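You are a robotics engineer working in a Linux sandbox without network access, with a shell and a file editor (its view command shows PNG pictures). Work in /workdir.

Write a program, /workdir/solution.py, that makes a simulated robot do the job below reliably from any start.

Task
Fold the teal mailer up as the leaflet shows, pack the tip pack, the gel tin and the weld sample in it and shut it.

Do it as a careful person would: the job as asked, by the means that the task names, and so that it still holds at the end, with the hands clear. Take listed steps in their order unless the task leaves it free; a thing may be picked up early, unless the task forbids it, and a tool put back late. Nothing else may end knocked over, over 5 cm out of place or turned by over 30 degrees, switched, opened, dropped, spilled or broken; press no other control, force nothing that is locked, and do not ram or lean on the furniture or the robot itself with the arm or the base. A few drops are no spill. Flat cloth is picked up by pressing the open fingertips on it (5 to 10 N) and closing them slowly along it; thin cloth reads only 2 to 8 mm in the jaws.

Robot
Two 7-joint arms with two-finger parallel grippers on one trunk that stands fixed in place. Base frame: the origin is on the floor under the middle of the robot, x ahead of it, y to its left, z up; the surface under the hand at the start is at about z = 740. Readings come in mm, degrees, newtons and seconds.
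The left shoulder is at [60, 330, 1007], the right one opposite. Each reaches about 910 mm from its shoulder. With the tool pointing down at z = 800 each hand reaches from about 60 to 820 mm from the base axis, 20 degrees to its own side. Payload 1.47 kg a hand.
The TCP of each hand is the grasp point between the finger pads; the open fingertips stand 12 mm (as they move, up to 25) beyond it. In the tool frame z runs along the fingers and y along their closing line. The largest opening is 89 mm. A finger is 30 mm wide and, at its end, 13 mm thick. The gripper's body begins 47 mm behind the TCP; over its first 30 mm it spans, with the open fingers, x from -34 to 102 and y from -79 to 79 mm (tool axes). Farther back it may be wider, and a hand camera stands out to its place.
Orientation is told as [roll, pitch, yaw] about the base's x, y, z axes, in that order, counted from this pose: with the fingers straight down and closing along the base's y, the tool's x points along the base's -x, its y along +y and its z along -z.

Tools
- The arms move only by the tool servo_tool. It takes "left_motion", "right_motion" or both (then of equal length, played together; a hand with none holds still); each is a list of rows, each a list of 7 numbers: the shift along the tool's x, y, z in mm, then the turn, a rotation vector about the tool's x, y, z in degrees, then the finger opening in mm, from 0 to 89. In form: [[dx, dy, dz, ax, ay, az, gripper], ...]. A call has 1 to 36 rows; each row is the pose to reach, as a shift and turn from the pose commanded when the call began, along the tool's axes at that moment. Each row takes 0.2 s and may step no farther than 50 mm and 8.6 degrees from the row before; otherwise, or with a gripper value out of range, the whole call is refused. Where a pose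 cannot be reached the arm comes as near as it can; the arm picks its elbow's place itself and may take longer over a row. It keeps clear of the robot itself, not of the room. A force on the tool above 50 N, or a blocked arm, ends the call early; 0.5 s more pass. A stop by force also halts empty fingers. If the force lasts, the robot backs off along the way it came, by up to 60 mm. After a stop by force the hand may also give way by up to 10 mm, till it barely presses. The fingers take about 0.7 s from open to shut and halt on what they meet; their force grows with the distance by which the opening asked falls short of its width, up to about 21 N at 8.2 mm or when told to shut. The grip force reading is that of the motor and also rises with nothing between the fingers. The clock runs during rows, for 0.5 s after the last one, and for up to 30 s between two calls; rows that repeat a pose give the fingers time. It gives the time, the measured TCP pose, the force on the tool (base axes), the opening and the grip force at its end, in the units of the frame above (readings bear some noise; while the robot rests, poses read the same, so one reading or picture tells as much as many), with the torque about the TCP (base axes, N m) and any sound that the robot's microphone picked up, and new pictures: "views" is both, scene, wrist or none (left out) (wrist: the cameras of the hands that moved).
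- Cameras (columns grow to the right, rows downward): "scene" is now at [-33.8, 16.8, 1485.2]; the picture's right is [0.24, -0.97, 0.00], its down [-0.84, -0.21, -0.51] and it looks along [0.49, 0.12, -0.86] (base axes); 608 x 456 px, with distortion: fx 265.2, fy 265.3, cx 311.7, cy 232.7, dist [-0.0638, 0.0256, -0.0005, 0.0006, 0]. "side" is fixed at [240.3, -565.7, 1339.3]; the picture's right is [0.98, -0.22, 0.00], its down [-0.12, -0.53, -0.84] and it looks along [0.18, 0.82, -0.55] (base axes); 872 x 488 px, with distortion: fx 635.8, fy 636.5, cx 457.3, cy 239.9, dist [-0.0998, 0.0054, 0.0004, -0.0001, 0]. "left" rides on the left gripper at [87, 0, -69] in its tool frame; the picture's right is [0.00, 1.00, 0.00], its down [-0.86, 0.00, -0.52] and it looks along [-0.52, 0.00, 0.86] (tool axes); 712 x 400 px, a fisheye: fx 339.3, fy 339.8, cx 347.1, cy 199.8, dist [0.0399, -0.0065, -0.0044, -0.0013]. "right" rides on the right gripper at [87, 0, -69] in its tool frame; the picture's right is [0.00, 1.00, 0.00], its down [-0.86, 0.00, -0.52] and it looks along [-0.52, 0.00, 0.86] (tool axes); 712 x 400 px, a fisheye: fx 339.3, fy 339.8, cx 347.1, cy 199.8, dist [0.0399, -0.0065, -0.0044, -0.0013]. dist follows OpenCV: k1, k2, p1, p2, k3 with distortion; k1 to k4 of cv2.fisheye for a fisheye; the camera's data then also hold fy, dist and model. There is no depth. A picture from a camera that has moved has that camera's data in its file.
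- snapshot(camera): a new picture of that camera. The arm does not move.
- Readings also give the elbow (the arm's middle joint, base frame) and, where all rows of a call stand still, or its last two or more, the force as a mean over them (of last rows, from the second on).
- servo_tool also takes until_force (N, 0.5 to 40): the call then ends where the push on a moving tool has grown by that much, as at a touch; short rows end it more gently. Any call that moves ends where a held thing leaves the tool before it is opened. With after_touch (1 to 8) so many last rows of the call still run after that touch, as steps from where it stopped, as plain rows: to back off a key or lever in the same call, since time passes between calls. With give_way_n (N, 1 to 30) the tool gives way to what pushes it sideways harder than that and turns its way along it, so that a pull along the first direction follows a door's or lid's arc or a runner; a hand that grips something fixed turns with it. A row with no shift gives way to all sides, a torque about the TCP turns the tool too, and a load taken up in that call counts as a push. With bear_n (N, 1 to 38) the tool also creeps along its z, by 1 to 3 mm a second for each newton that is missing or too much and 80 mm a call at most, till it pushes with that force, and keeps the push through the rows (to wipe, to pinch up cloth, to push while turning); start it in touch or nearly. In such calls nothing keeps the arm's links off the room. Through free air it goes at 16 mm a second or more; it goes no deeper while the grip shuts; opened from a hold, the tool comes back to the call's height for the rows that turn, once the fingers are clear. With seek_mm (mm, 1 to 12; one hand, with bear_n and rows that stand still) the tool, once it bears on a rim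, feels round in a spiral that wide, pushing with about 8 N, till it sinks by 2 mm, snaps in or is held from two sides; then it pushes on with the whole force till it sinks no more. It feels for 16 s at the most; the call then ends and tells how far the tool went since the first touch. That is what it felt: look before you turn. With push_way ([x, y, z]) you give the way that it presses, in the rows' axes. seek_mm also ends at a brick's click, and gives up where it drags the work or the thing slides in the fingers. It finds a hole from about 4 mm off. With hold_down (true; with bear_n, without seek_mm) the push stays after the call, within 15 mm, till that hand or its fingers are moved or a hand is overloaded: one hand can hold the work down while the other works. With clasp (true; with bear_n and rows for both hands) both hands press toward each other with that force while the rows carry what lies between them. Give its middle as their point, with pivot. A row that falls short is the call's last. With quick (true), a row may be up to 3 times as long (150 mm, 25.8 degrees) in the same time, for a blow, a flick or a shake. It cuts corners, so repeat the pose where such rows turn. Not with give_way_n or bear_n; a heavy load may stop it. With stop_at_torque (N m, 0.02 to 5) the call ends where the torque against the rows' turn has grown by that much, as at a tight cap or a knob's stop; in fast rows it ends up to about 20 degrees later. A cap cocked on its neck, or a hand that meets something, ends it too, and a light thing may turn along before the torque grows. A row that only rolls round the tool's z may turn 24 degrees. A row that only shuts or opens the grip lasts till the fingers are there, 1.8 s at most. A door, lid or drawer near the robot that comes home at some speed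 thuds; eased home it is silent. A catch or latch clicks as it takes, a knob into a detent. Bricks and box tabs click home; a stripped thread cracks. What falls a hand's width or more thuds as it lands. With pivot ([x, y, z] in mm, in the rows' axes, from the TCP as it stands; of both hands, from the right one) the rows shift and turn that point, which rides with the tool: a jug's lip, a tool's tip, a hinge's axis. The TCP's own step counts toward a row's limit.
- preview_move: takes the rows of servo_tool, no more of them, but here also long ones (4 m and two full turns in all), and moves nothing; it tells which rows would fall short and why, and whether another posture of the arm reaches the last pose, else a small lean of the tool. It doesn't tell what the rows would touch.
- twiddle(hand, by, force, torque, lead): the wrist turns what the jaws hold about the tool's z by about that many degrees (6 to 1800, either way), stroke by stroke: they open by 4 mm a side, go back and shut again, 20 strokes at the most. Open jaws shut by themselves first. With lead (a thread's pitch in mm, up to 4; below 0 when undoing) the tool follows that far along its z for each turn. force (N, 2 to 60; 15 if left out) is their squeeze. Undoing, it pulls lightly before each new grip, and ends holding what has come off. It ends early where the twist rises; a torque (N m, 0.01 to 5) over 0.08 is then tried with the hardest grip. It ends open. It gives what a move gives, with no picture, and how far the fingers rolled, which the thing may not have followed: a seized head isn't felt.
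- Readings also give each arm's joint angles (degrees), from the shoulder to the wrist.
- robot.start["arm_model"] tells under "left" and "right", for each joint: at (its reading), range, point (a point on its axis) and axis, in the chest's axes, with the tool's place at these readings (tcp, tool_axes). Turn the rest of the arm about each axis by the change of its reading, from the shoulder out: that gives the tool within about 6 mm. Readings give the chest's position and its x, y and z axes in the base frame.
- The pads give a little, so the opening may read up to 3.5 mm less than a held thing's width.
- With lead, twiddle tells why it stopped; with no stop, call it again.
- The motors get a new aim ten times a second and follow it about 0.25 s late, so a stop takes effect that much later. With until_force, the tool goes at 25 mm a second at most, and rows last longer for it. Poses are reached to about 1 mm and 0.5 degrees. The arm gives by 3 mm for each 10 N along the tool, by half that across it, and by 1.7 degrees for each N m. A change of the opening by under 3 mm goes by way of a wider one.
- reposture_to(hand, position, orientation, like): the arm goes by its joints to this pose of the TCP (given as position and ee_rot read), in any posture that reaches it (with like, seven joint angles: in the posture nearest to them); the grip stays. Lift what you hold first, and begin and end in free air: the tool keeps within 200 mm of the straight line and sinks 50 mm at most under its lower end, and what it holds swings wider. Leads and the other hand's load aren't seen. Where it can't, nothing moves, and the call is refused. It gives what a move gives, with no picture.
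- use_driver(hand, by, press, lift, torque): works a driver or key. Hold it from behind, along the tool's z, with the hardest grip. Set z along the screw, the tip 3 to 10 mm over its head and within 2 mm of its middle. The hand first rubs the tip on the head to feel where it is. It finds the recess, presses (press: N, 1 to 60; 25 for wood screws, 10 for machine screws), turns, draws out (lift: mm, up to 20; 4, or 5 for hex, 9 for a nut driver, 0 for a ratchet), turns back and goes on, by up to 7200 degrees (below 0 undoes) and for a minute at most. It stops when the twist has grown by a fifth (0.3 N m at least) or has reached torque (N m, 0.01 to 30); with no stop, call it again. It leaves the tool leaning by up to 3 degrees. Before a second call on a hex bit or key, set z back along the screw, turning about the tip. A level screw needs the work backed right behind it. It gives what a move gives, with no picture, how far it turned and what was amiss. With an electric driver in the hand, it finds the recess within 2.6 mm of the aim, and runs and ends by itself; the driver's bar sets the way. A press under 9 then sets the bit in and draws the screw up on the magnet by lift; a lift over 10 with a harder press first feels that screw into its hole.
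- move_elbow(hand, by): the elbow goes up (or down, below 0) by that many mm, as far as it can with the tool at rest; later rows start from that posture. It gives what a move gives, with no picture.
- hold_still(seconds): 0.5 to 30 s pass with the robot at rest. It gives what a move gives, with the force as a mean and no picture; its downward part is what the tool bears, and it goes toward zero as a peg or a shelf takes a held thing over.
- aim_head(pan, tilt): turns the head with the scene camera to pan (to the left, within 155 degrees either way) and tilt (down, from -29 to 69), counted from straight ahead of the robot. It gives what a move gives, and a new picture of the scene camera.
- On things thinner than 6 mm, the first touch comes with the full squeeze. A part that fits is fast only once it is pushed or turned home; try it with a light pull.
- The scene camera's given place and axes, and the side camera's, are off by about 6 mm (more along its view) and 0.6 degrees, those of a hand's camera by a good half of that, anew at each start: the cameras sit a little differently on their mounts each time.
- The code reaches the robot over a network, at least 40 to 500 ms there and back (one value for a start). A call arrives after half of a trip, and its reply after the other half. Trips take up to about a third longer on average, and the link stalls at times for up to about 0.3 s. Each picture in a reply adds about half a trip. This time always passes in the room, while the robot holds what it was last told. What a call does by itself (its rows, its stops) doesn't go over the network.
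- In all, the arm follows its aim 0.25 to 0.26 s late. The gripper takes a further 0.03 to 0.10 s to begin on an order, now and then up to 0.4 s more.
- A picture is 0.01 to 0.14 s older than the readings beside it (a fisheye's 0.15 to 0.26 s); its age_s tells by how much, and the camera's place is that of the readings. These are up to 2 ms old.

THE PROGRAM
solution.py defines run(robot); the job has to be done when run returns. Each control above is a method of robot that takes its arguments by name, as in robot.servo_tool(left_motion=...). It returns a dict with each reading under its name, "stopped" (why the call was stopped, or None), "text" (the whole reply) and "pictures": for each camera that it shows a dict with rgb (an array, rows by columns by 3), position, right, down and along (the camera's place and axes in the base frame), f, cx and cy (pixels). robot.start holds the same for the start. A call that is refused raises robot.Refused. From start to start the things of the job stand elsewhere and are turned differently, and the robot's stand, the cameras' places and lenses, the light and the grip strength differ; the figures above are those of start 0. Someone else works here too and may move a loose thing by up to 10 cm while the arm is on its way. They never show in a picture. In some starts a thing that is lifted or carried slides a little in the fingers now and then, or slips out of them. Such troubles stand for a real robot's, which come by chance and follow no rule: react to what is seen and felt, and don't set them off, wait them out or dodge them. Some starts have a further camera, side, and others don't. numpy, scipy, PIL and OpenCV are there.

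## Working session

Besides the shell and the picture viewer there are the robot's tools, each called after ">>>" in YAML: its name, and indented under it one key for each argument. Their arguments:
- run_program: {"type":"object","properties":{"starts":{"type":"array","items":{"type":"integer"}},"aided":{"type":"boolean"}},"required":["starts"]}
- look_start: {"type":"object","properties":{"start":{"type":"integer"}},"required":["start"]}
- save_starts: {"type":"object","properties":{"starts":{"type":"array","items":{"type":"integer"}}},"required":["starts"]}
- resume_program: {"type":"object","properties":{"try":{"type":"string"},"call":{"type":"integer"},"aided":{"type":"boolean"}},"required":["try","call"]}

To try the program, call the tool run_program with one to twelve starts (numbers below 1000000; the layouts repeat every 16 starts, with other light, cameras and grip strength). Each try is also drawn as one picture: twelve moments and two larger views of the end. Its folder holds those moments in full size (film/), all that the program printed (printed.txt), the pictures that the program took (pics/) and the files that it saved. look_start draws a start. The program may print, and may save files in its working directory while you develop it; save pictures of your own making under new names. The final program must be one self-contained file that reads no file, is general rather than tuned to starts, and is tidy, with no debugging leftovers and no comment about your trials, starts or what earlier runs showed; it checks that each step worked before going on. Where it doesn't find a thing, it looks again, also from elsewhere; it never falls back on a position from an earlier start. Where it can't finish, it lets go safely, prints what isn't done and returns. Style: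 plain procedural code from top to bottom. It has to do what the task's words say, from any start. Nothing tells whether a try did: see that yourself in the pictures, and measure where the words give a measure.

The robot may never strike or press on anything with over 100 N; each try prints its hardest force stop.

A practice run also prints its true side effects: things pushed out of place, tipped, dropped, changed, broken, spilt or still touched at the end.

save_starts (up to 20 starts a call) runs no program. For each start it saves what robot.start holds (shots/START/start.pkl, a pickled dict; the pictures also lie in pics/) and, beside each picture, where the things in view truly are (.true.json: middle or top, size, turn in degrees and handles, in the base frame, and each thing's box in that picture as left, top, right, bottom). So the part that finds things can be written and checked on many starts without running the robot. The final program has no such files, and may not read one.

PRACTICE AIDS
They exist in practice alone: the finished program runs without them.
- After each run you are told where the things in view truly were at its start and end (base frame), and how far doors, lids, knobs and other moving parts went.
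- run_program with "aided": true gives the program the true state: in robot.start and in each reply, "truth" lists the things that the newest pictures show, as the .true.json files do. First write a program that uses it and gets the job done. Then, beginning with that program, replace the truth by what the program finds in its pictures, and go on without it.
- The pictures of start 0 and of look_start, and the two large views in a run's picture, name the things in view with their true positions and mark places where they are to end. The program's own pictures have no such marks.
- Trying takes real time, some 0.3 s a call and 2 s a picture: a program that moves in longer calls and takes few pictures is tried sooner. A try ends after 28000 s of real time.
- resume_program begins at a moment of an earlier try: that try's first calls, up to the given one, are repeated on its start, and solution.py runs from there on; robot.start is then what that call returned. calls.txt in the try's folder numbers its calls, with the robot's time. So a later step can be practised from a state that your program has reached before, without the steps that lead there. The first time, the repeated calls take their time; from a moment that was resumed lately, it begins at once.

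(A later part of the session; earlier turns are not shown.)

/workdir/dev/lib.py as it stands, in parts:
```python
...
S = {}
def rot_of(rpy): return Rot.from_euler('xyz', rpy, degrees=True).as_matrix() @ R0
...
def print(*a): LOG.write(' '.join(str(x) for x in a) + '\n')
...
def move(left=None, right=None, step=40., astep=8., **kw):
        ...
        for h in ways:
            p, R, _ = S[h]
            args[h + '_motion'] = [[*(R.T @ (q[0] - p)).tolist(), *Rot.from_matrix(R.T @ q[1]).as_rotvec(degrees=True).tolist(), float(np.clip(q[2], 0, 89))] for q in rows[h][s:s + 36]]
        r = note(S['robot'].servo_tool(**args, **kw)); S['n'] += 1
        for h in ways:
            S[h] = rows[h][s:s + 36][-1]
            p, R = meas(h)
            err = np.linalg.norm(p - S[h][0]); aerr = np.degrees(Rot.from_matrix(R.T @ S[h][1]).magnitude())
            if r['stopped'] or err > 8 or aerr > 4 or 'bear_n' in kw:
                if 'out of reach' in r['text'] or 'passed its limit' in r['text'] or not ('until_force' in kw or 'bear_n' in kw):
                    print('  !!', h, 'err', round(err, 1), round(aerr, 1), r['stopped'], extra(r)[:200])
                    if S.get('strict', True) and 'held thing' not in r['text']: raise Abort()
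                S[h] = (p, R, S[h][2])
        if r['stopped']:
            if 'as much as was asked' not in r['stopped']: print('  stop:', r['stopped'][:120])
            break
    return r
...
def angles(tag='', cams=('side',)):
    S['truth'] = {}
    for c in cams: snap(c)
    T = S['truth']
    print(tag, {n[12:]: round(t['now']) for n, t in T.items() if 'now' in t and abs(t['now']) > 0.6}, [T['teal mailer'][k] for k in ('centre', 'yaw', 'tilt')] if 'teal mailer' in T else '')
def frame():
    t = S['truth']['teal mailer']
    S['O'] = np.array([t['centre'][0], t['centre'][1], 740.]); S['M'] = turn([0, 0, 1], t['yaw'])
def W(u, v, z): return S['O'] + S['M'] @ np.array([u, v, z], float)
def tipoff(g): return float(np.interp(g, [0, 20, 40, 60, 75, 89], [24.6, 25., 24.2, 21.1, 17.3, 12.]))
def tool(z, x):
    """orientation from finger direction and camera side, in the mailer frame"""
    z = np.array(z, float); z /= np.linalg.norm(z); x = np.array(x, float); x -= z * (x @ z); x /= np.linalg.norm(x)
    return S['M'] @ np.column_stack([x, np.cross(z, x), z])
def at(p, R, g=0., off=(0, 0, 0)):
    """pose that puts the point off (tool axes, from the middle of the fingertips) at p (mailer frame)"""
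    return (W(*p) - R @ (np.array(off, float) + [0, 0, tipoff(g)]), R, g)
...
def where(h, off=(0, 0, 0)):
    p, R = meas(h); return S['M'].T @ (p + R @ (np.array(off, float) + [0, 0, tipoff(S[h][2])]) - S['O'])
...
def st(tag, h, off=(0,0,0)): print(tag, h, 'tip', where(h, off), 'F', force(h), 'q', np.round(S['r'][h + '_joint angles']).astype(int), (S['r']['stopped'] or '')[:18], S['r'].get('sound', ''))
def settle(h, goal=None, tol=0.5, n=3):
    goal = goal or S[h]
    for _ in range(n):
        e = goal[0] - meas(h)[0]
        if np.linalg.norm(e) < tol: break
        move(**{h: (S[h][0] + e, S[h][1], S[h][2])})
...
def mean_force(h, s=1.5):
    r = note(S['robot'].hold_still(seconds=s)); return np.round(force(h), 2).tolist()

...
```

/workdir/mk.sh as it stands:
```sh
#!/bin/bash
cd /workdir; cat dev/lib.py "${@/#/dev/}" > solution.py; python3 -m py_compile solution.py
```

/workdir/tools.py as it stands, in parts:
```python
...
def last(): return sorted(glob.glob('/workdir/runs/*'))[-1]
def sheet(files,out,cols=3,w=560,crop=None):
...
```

View /workdir/tmp/a.png

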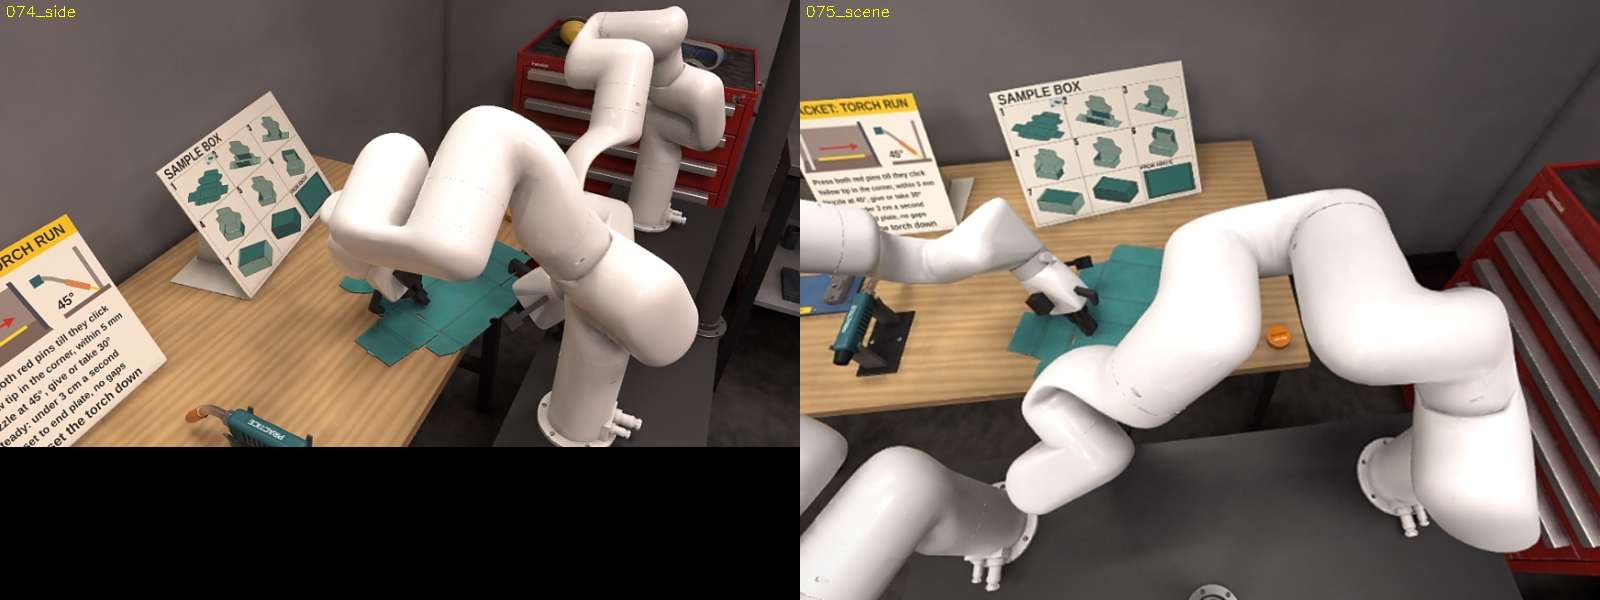

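```bash
cd /workdir && cat > dev/e9.py <<'E'
def main(robot):
    S['strict']=False
    angles('s',('side','left')); frame(); h='right'
    S['right']=S['right'][:2]+(0,); S['left']=S['left'][:2]+(0,)
    RR=tool([0,.55,-.83],[-1,0,0])
    move(right=at((65,-128,-20),RR),step=10); st('deep',h); move(right=at((65,-100,-20),RR),step=5); st('under',h); print(mean_force(h)); angles('u',('right',))
    def tip(a,r=45):
        a=np.radians(a); return at((65,-51.5-r*np.cos(a)-8*np.sin(a),1.3+r*np.sin(a)-10*np.cos(a)),RR)
    cur=-10
    for a in (0,15,30,60,90,110,130,150):
        move(right=[tip(x) for x in np.arange(cur,a+1,5)]); print(a,mean_force(h),where(h)); angles('held',('right',))
        cur=max(-10,a-70)
        if a<30: cur=a; continue
        move(right=[tip(x) for x in np.arange(a,cur-1,-5)]); print(cur,mean_force(h)); angles('free',('right',))
    move(right=[tip(x) for x in np.arange(cur,19,-5)]);angles('free',('right',))
    robot.hold_still(seconds=25)
    angles('later',('right','side'))
E
./mk.sh e9.py
```

```text
(no output)
```

>>> resume_program:
  try: "013_start3"
  call: 59
  aided: true

```text
start 3: the program ran to its end; ended at 192 s after 53 calls; force stops 0; side effects: sample box is still touched; sample box back is still touched; picture: runs/014_start3/film.png
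truly, at the start (base frame, mm): teal mailer middle [418.0, 141.0, 741.0], turned -127.0 degrees; tip pack middle [567.0, -114.0, 748.0], turned -78.0 degrees; teal mailer inside top [422.0, 139.0, 743.0], turned -127.0 degrees; gel tin middle [341.0, -183.0, 749.0], turned 98.0 degrees; weld sample middle [468.0, -142.0, 749.0], turned -24.0 degrees; teal mailer back wall middle [483.0, 92.0, 741.0], turned to -0.0 degrees (shut 90.0, open 0.0); teal mailer front wall middle [355.0, 190.0, 741.0], turned to 0.0 degrees (shut 90.0, open 0.0); teal mailer left outer wall middle [493.0, 239.0, 741.0], turned to -0.0 degrees (shut 90.0, open 0.0); teal mailer left back ear middle [550.0, 183.0, 741.0], turned to 0.0 degrees (shut 90.0, open 0.0); teal mailer left front ear middle [424.0, 279.0, 741.0], turned to -0.0 degrees (shut 90.0, open 0.0); teal mailer left wall top middle [513.0, 264.0, 741.0], turned to -0.0 degrees (shut 90.0, open 0.0); teal mailer right outer wall middle [344.0, 44.0, 741.0], turned to -0.0 degrees (shut 90.0, open 0.0); teal mailer right back ear middle [413.0, 4.0, 741.0], turned to 0.0 degrees (shut 90.0, open 0.0); teal mailer lid middle [545.0, 45.0, 741.0], turned to -0.0 degrees (shut 90.0, open 0.0); teal mailer right front ear middle [287.0, 100.0, 741.0], turned to -0.0 degrees (shut 90.0, open 0.0); teal mailer left inner wall middle [532.0, 289.0, 741.0], turned to -0.0 degrees (shut 90.0, open 0.0)
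truly, at the end (base frame, mm): teal mailer middle [361.0, 125.0, 743.0], turned -90.0 degrees; tip pack middle [567.0, -114.0, 748.0], turned -78.0 degrees; teal mailer inside top [365.0, 125.0, 744.0], turned -90.0 degrees; gel tin middle [341.0, -183.0, 749.0], turned 98.0 degrees; weld sample middle [468.0, -142.0, 749.0], turned -24.0 degrees; teal mailer left back ear middle [441.0, 237.0, 742.0], turned to 0.6 degrees (shut 90.0, open 0.0); teal mailer front wall middle [282.0, 126.0, 748.0], turned to 7.2 degrees (shut 90.0, open 0.0); teal mailer left outer wall middle [362.0, 248.0, 743.0], turned to 0.7 degrees (shut 90.0, open 0.0); teal mailer back wall middle [442.0, 125.0, 741.0], turned to 1.5 degrees (shut 90.0, open 0.0); teal mailer left wall top middle [362.0, 280.0, 743.0], turned to -0.1 degrees (shut 90.0, open 0.0); teal mailer right front ear middle [282.0, 14.0, 748.0], turned to 0.6 degrees (shut 90.0, open 0.0); teal mailer left lid wing middle [522.0, 227.0, 742.0], turned to 0.4 degrees (shut 90.0, open 0.0); teal mailer left inner wall middle [363.0, 312.0, 744.0], turned to -0.0 degrees (shut 90.0, open 0.0); teal mailer left front ear middle [283.0, 238.0, 748.0], turned to 0.4 degrees (shut 90.0, open 0.0); teal mailer lid middle [521.0, 124.0, 742.0], turned to -0.0 degrees (shut 90.0, open 0.0); teal mailer right outer wall middle [361.0, 3.0, 743.0], turned to 0.2 degrees (shut 90.0, open 0.0)
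truly, parts that move: teal mailer back wall turns from 90 (shut) to 0 (open) degrees: -0 at the start, -0 to 16.9 on the way, 1.5 at the end; teal mailer front wall turns from 90 (shut) to 0 (open) degrees: 0 at the start, 0 to 21.5 on the way, 7.2 at the end; teal mailer left outer wall turns from 90 (shut) to 0 (open) degrees: -0 at the start, -0 to 3.1 on the way, 0.7 at the end; teal mailer left back ear turns from 90 (shut) to 0 (open) degrees: 0 at the start, 0 to 0.6 on the way, 0.6 at the end; teal mailer left front ear turns from 90 (shut) to 0 (open) degrees: -0 at the start, -0 to 0.4 on the way, 0.4 at the end; teal mailer left wall top turns from 90 (shut) to 0 (open) degrees: -0 at the start, -0.1 to -0 on the way, -0.1 at the end; teal mailer right outer wall turns from 90 (shut) to 0 (open) degrees: -0 at the start, -0 to 0.3 on the way, 0.2 at the end; teal mailer right back ear turns from 90 (shut) to 0 (open) degrees: 0 at the start, 0 to 0.6 on the way, 0.5 at the end
```

```bash
cd /workdir && ./lg | grep -v 'held thing';  python3 -c "
from tools import *
sheet(sorted(glob.glob(last()+'/pics/*right.png'))[1::2]+sorted(glob.glob(last()+'/pics/*side.png'))[-1:],'tmp/a.png',4,400)"
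```

```text
== /workdir/runs/014_start3
s {'right front ear': 1} [[342.0, 139.0, 742.0], -104.0, 0]
  !! right err 40.7 6.0 None right hand out of reach, approached as far as the arm can: row 1 (row 1: the arm would meet the robot's body; short by 8.0 mm and 1.0 degrees) | right joints allow a turn about the tool's z of: [130.0
deep right tip [  27.9 -123.1   -6.1] F [ 0.2 -0.1  0.5] q [ 69  35  20 111 -55  63  54]  
under right tip [ 65.1 -99.2 -20.1] F [-0.2 -1.9 -0.3] q [ 63  29  20 124 -60  52  54]  
[0.58, -1.09, -0.4]
u {'right front ear': 1} [[348.0, 134.0, 742.0], -100.0, 0]
0 [2.16, -1.63, -1.1] [ 65.2 -96.6  -8.5]
held {'front wall': 1, 'left outer wall': 1, 'right front ear': 1, 'back wall': 4} [[349.0, 133.0, 745.0], -99.0, 4]
15 [-0.53, -0.34, -0.2] [ 65.3 -96.    2.7]
held {'front wall': 2, 'left outer wall': 1, 'right front ear': 1, 'back wall': 7} [[350.0, 133.0, 748.0], -99.0, 7]
30 [0.41, -1.65, -1.5] [ 65.2 -94.3  14.5]
held {'front wall': 6, 'left outer wall': 2, 'right front ear': 1, 'back wall': 10} [[350.0, 133.0, 751.0], -99.0, 10]
-10 [0.68, -2.72, 0.2]
free {'front wall': 2, 'left outer wall': 1, 'back wall': 1} [[350.0, 132.0, 742.0], -98.0, 1]
60 [3.93, -5.82, -1.6] [ 66.3 -83.3  34.3]
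held {'front wall': 12, 'left outer wall': 3, 'back wall': 15} [[354.0, 130.0, 755.0], -97.0, 15]
-10 [-0.15, -0.24, 0.9]
free {'front wall': 1, 'left outer wall': 1} [[353.0, 130.0, 742.0], -97.0, 1]
90 [3.39, -5.34, 0.1] [ 67.  -60.4  45.4]
held {'front wall': 22, 'left outer wall': 3, 'back wall': 17} [[365.0, 125.0, 756.0], -90.0, 17]
20 [-1.38, 0.17, 0.0]
free {'front wall': 7, 'left outer wall': 1, 'back wall': 1} [[362.0, 126.0, 743.0], -91.0, 1]
110 [-0.75, 0.12, -0.9] [ 65.3 -43.9  46.4]
held {'front wall': 7, 'left outer wall': 1, 'back wall': 1} [[362.0, 126.0, 743.0], -91.0, 1]
40 [0.15, 0.24, -0.2]
free {'front wall': 7, 'left outer wall': 1, 'back wall': 1} [[362.0, 126.0, 743.0], -91.0, 1]
130 [0.46, -0.61, -1.1] [ 65.9 -27.7  41.2]
held {'front wall': 7, 'left outer wall': 1, 'back wall': 1} [[362.0, 126.0, 743.0], -91.0, 1]
60 [0.29, 0.07, 0.2]
free {'front wall': 7, 'left outer wall': 1, 'back wall': 1} [[362.0, 126.0, 743.0], -90.0, 1]
150 [0.75, -0.53, 0.1] [ 65.2 -16.2  31.7]
held {'front wall': 7, 'left outer wall': 1, 'back wall': 1} [[362.0, 126.0, 743.0], -90.0, 1]
80 [0.34, -0.53, -0.4]
free {'front wall': 7, 'left outer wall': 1, 'back wall': 1} [[362.0, 126.0, 743.0], -90.0, 1]
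free {'front wall': 7, 'left outer wall': 1, 'back wall': 1} [[361.0, 126.0, 743.0], -90.0, 1]
later {'front wall': 7, 'left outer wall': 1, 'back wall': 2} [[361.0, 125.0, 743.0], -90.0, 1]
```

```bash
cd /workdir && python3 - <<'E'
s=open('dev/lib.py').read()
s=s.replace("return float(np.interp(g, [0, 20, 40, 60, 75, 89], [24.6, 25., 24.2, 21.1, 17.3, 12.]))","return float(np.sqrt(55 ** 2 - (g / 2 - 8.1) ** 2) - 29.7)")
s+='''
UP = np.array([0, 0, 1.])
def across(n, phi, cam):
    """fingers closing along n, leaning by phi so that the finger on the n side rises"""
    a = np.radians(phi); n = np.array(n, float)
    return tool(n * np.sin(a) - UP * np.cos(a), cam), n * np.cos(a) + UP * np.sin(a), n * np.sin(a) - UP * np.cos(a)
def pinch_pose(h0, n, L, phi, cam, sink, slack, d=4.):
    R, y, z = across(n, phi, cam); n = np.array(n, float); h0 = np.array(h0, float)
    piv = h0 - n * (d + 9) + UP * 3.2
    b = piv + z * 0.8 - (h0 + UP * 0.5)
    s = -b @ y + np.sqrt((b @ y) ** 2 - b @ b + L * L); g = s - 9
    p, R, _ = at(piv + z * 0.8 + y * (9 + g / 2) - UP * sink, R, g + max(slack, 0))
    return p, R, g + slack
def G(h): return S['r'][h + '_grip_width'], S['r'][h + '_grip_force'], S['r'][h + '_ft_torque']
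'''
open('dev/lib.py','w').write(s)
E
cat > dev/e10.py <<'E'
def main(robot):
    frame(); h='right'; n=(0,-1,0); cam=(-1,0,0); h0=(35,-51.5,0)
    move(left=([420,520,1000],rot_of([0,0,0]),0))
    P=lambda phi,sink,slack: pinch_pose(h0,n,58,phi,cam,sink,slack)
    move(right=P(-3,-60,12)); move(right=P(-3,-5,12)); settle(h)
    off=S[h][0]-P(-3,-5,12)[0]
    Q=lambda *a: (P(*a)[0]+off,)+P(*a)[1:]
    move(right=Q(-3,6,12),step=2); st('down',h); print(G(h))
    move(right=[Q(-3,6,s) for s in (9,6,3,0,-2,-4,-6,-6)]); st('sq',h); print(G(h))
    move(right=[Q(phi,6,-6) for phi in np.arange(-1,41,3.)]); st('roll',h); print(G(h))
    angles('roll',('right',))
    move(right=[Q(40,3,8)]*2+[Q(40,-8,18)]*2)
    angles('free',('right',))
    # straddle
    frame()
    R=across(n,0,cam)[0]
    move(right=at((35,-62,50),R,89)); move(right=at((35,-66,5),R,89),step=10); settle(h); angles('straddle',('right',))
    move(right=[at((35,-51.5-14.5*(g/89)**2,5),R,g) for g in np.arange(85,4,-8.)]+[at((35,-51.5,5),R,0)]*3); st('closed',h); print(G(h)); angles('closed',('right',))
    for a in (0,15,25,35):
        R,y,z=across(n,a,cam)
        move(right=at(np.array([35,-51.5,1.3])-z*(4+a*.25),R,0),astep=4); st('over',h); print(G(h)); angles('over',('right',))
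        R,y,z=across(n,a-15,cam)
        move(right=[at(np.array([35,-51.5,1.3])-z*12,R,50)]*3); angles('free',('right',))
        move(right=[at(np.array([35,-51.5,1.3])-z*8,R,0)]*3)
E
./mk.sh e10.py
```

```text
(no output)
```

>>> run_program:
  starts: [0]
  aided: true

```text
start 0: the program ran to its end; ended at 15 s after 9 calls; force stops 0; side effects: sample box is still touched; sample box front is still touched; picture: runs/015_start0/film.png
truly, at the start (base frame, mm): teal mailer middle [403.0, 233.0, 741.0], turned -86.0 degrees; tip pack middle [325.0, -50.0, 748.0], turned 165.0 degrees; teal mailer inside top [407.0, 234.0, 743.0], turned -86.0 degrees; gel tin middle [529.0, 3.0, 749.0], turned -124.0 degrees; weld sample middle [588.0, -79.0, 749.0], turned 147.0 degrees; teal mailer right inner wall middle [416.0, 48.0, 741.0], turned to -0.0 degrees (shut 90.0, open 0.0); teal mailer right wall top middle [414.0, 79.0, 741.0], turned to -0.0 degrees (shut 90.0, open 0.0); teal mailer right outer wall middle [412.0, 111.0, 741.0], turned to -0.0 degrees (shut 90.0, open 0.0); teal mailer right back ear middle [490.0, 127.0, 741.0], turned to 0.0 degrees (shut 90.0, open 0.0); teal mailer back wall middle [483.0, 239.0, 741.0], turned to -0.0 degrees (shut 90.0, open 0.0); teal mailer left back ear middle [474.0, 351.0, 741.0], turned to 0.0 degrees (shut 90.0, open 0.0); teal mailer left outer wall middle [394.0, 356.0, 741.0], turned to -0.0 degrees (shut 90.0, open 0.0); teal mailer right front ear middle [332.0, 116.0, 741.0], turned to -0.0 degrees (shut 90.0, open 0.0); teal mailer lid middle [562.0, 245.0, 741.0], turned to -0.0 degrees (shut 90.0, open 0.0); teal mailer left wall top middle [392.0, 388.0, 741.0], turned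 to -0.0 degrees (shut 90.0, open 0.0); teal mailer front wall middle [323.0, 228.0, 741.0], turned to 0.0 degrees (shut 90.0, open 0.0)
truly, at the end (base frame, mm): teal mailer middle [402.0, 235.0, 742.0], turned -86.0 degrees; tip pack middle [325.0, -50.0, 748.0], turned 165.0 degrees; teal mailer inside top [406.0, 235.0, 743.0], turned -86.0 degrees; gel tin middle [529.0, 3.0, 749.0], turned -124.0 degrees; weld sample middle [588.0, -79.0, 749.0], turned 147.0 degrees; teal mailer front wall middle [322.0, 229.0, 742.0], turned to 0.0 degrees (shut 90.0, open 0.0); teal mailer right front ear middle [331.0, 117.0, 742.0], turned to 0.0 degrees (shut 90.0, open 0.0); teal mailer right outer wall middle [411.0, 112.0, 742.0], turned to 0.0 degrees (shut 90.0, open 0.0); teal mailer left front ear middle [316.0, 341.0, 742.0], turned to 0.0 degrees (shut 90.0, open 0.0); teal mailer right wall top middle [413.0, 80.0, 742.0], turned to -0.0 degrees (shut 90.0, open 0.0); teal mailer back wall middle [483.0, 240.0, 742.0], turned to -0.0 degrees (shut 90.0, open 0.0); teal mailer right inner wall middle [415.0, 49.0, 742.0], turned to -0.0 degrees (shut 90.0, open 0.0); teal mailer left outer wall middle [394.0, 357.0, 742.0], turned to 0.0 degrees (shut 90.0, open 0.0); teal mailer right back ear middle [489.0, 128.0, 742.0], turned to 0.0 degrees (shut 90.0, open 0.0); teal mailer left wall top middle [392.0, 389.0, 742.0], turned to -0.0 degrees (shut 90.0, open 0.0); teal mailer left back ear middle [473.0, 352.0, 742.0], turned to 0.0 degrees (shut 90.0, open 0.0)
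truly, parts that move: teal mailer right inner wall turns from 90 (shut) to 0 (open) degrees: -0 at the start, -0 to -0 on the way, -0 at the end; teal mailer right wall top turns from 90 (shut) to 0 (open) degrees: -0 at the start, -0 to -0 on the way, -0 at the end; teal mailer right outer wall turns from 90 (shut) to 0 (open) degrees: -0 at the start, -0 to -0 on the way, 0 at the end; teal mailer right back ear turns from 90 (shut) to 0 (open) degrees: 0 at the start, 0 to 0 on the way, 0 at the end; teal mailer back wall turns from 90 (shut) to 0 (open) degrees: -0 at the start, -0 to -0 on the way, -0 at the end; teal mailer left back ear turns from 90 (shut) to 0 (open) degrees: 0 at the start, 0 to 0 on the way, 0 at the end; teal mailer left outer wall turns from 90 (shut) to 0 (open) degrees: -0 at the start, -0 to -0 on the way, 0 at the end; teal mailer right front ear turns from 90 (shut) to 0 (open) degrees: -0 at the start, -0 to -0 on the way, 0 at the end
```

```bash
cd /workdir && ./lg ;  python3 -c "
from tools import *
sheet(sorted(glob.glob(last()+'/pics/*right.png'))[1:9],'tmp/a.png',4,400)"
```

```text
== /workdir/runs/015_start0
down right tip [ 33.5 -78.2   1.3] F [ 6.2 -2.7 13.3] q [ 57  38   8 100 -10  41 -24]  
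(76.3, 4.7, [-0.14, 0.53, 0.18])
  !! right err 9.2 0.7 None right joints allow a turn about the tool's z of: [240.0, -180.0]
ABORT
 left tip [-285.1   37.3  234. ] F [ 0.5 -0.1 -0.8] q [  59  -48  -65  122  -42   85 -172]  
 right tip [ 30.8 -81.    1.5] F [ 3.  -5.7 13.5] q [ 59  38   6 100  -9  42 -24]  
abort {} [[402.0, 235.0, 742.0], -86.0, 0]Traceback (most recent call last):
  File "<string>", line 3, in <module>
    sheet(sorted(glob.glob(last()+'/pics/*right.png'))[1:9],'tmp/a.png',4,400)
    ~~~~~^^^^^^^^^^^^^^^^^^^^^^^^^^^^^^^^^^^^^^^^^^^^^^^^^^^^^^^^^^^^^^^^^^^^^
  File "/workdir/tools.py", line 26, in sheet
    h=max(i.shape[0] for i in ims); ims=[cv2.copyMakeBorder(i,0,h-i.shape[0],0,0,0) for i in ims]
ValueError: max() iterable argument is empty
```

```bash
cd /workdir && python3 - <<'E'
s=open('dev/lib.py').read()
s=s.replace("if r['stopped'] or err > 8 or aerr > 4 or 'bear_n' in kw:","if r['stopped'] or 'out of reach' in r['text'] or 'bear_n' in kw:")
open('dev/lib.py','w').write(s)
E
sed -i 's/Q(-3,6,/Q(-3,8,/g; s/Q(phi,6,-6)/Q(phi,8-phi*.06,-6)/' dev/e10.py; ./mk.sh e10.py
```

```text
(no output)
```

>>> run_program:
  starts: [0]
  aided: true

```text
start 0: the program ran to its end; ended at 58 s after 40 calls; force stops 0; side effects: none; picture: runs/016_start0/film.png
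truly, at the start (base frame, mm): teal mailer middle [403.0, 233.0, 741.0], turned -86.0 degrees; tip pack middle [325.0, -50.0, 748.0], turned 165.0 degrees; teal mailer inside top [407.0, 234.0, 743.0], turned -86.0 degrees; gel tin middle [529.0, 3.0, 749.0], turned -124.0 degrees; weld sample middle [588.0, -79.0, 749.0], turned 147.0 degrees; teal mailer right inner wall middle [416.0, 48.0, 741.0], turned to -0.0 degrees (shut 90.0, open 0.0); teal mailer right wall top middle [414.0, 79.0, 741.0], turned to -0.0 degrees (shut 90.0, open 0.0); teal mailer right outer wall middle [412.0, 111.0, 741.0], turned to -0.0 degrees (shut 90.0, open 0.0); teal mailer right back ear middle [490.0, 127.0, 741.0], turned to 0.0 degrees (shut 90.0, open 0.0); teal mailer back wall middle [483.0, 239.0, 741.0], turned to -0.0 degrees (shut 90.0, open 0.0); teal mailer left back ear middle [474.0, 351.0, 741.0], turned to 0.0 degrees (shut 90.0, open 0.0); teal mailer left outer wall middle [394.0, 356.0, 741.0], turned to -0.0 degrees (shut 90.0, open 0.0); teal mailer right front ear middle [332.0, 116.0, 741.0], turned to -0.0 degrees (shut 90.0, open 0.0); teal mailer lid middle [562.0, 245.0, 741.0], turned to -0.0 degrees (shut 90.0, open 0.0); teal mailer left wall top middle [392.0, 388.0, 741.0], turned to -0.0 degrees (shut 90.0, open 0.0); teal mailer front wall middle [323.0, 228.0, 741.0], turned to 0.0 degrees (shut 90.0, open 0.0)
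truly, at the end (base frame, mm): teal mailer middle [409.0, 233.0, 742.0], turned -86.0 degrees; tip pack middle [325.0, -50.0, 748.0], turned 165.0 degrees; teal mailer inside top [413.0, 233.0, 743.0], turned -86.0 degrees; gel tin middle [529.0, 3.0, 749.0], turned -124.0 degrees; weld sample middle [588.0, -79.0, 749.0], turned 147.0 degrees; teal mailer front wall middle [329.0, 227.0, 742.0], turned to 0.1 degrees (shut 90.0, open 0.0); teal mailer right front ear middle [338.0, 115.0, 742.0], turned to 0.0 degrees (shut 90.0, open 0.0); teal mailer right outer wall middle [418.0, 111.0, 742.0], turned to 0.1 degrees (shut 90.0, open 0.0); teal mailer right wall top middle [420.0, 79.0, 742.0], turned to -0.0 degrees (shut 90.0, open 0.0); teal mailer back wall middle [489.0, 239.0, 742.0], turned to -0.0 degrees (shut 90.0, open 0.0); teal mailer right back ear middle [496.0, 127.0, 742.0], turned to 0.1 degrees (shut 90.0, open 0.0); teal mailer left front ear middle [322.0, 339.0, 742.0], turned to 0.2 degrees (shut 90.0, open 0.0); teal mailer right inner wall middle [422.0, 47.0, 742.0], turned to 0.0 degrees (shut 90.0, open 0.0); teal mailer left outer wall middle [400.0, 355.0, 742.0], turned to 0.0 degrees (shut 90.0, open 0.0); teal mailer left back ear middle [479.0, 351.0, 742.0], turned to 0.0 degrees (shut 90.0, open 0.0); teal mailer left wall top middle [398.0, 388.0, 742.0], turned to 0.0 degrees (shut 90.0, open 0.0)
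truly, parts that move: teal mailer right inner wall turns from 90 (shut) to 0 (open) degrees: -0 at the start, -0 to -0 on the way, 0 at the end; teal mailer right wall top turns from 90 (shut) to 0 (open) degrees: -0 at the start, -0 to -0 on the way, -0 at the end; teal mailer right outer wall turns from 90 (shut) to 0 (open) degrees: -0 at the start, -0 to 0.3 on the way, 0.1 at the end; teal mailer right back ear turns from 90 (shut) to 0 (open) degrees: 0 at the start, 0 to 0.1 on the way, 0.1 at the end; teal mailer back wall turns from 90 (shut) to 0 (open) degrees: -0 at the start, -0 to -0 on the way, -0 at the end; teal mailer left back ear turns from 90 (shut) to 0 (open) degrees: 0 at the start, 0 to 0 on the way, 0 at the end; teal mailer left outer wall turns from 90 (shut) to 0 (open) degrees: -0 at the start, -0 to 0.1 on the way, 0 at the end; teal mailer right front ear turns from 90 (shut) to 0 (open) degrees: -0 at the start, -0 to -0 on the way, 0 at the end
```

```bash
cd /workdir && ./lg ;  python3 -c "
from tools import *
sheet(sorted(glob.glob(last()+'/pics/*right.png'))[1:9],'tmp/a.png',4,400)"
```

```text
== /workdir/runs/016_start0
down right tip [ 33.3 -78.8   0.9] F [ 7.4 -3.1 16. ] q [ 57  38   8 100 -10  41 -24]  
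(77.8, 6.9, [-0.23, 0.53, 0.29])
sq right tip [ 30.7 -81.4   1. ] F [ 5.5 -7.4 17.7] q [ 57  38   8 100 -10  42 -24]  
(59.7, 9.4, [-0.21, 0.46, 0.05])
  !! right err 20.5 32.5 stopped in row 5 (right hand): the held thing left the tool; the commanded pose is now the measured one right joints allow a turn about the tool's z of: [230.0, -170.0] | stopped in row 5 (right hand): the held thing left the tool; the
  stop: stopped in row 5 (right hand): the held thing left the tool; the commanded pose is now the measured one
roll right tip [ 29.5 -75.7   5.4] F [-0.4 -0.7  2.3] q [ 53  40  10  94  -2  49 -32] stopped in row 5 ( 
(55.1, 0.6, [-0.01, -0.02, 0.01])
roll {'front wall': 1} [[405.0, 235.0, 742.0], -86.0, 0]
free {'front wall': 1} [[405.0, 232.0, 742.0], -86.0, 0]
straddle {'front wall': 1} [[406.0, 231.0, 741.0], -86.0, 0]
closed right tip [ 35.7 -51.5   4. ] F [ 0.1  0.3 -0.1] q [ 53  40   9  95  -8  46 -28]  
(0.0, 17.2, [0.02, 0.02, 0.0])
closed {} [[407.0, 232.0, 741.0], -86.0, 0]
over right tip [ 35.7 -51.5   3.9] F [-0.4 -0.7 -0.3] q [ 53  40   9  95  -8  46 -28]  
(0.0, 17.1, [0.02, 0.01, -0.03])
over {} [[407.0, 232.0, 741.0], -86.0, 0]
free {} [[407.0, 232.0, 741.0], -86.0, 0]
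over right tip [ 36.  -49.6   7.4] F [-0.2  0.2  0.1] q [ 46  48  13  80   2  62 -39]  
(0.0, 15.2, [0.0, 0.02, 0.02])
over {} [[408.0, 232.0, 742.0], -86.0, 0]
free {} [[408.0, 232.0, 742.0], -86.0, 0]
over right tip [ 35.1 -47.2   9.3] F [-0.2  0.5  0. ] q [ 43  56  16  67   6  75 -42]  
(0.0, 17.9, [0.03, 0.01, 0.0])
over {} [[408.0, 232.0, 742.0], -86.0, 0]
free {} [[409.0, 233.0, 742.0], -86.0, 0]
over right tip [ 36.  -44.5  11.2] F [ 0.2 -0.2  0.9] q [ 41  68  18  48   8  90 -44]  
(0.0, 17.3, [0.0, -0.06, 0.02])
over {} [[409.0, 233.0, 742.0], -86.0, 0]
free {} [[411.0, 233.0, 741.0], -86.0, 0]
```

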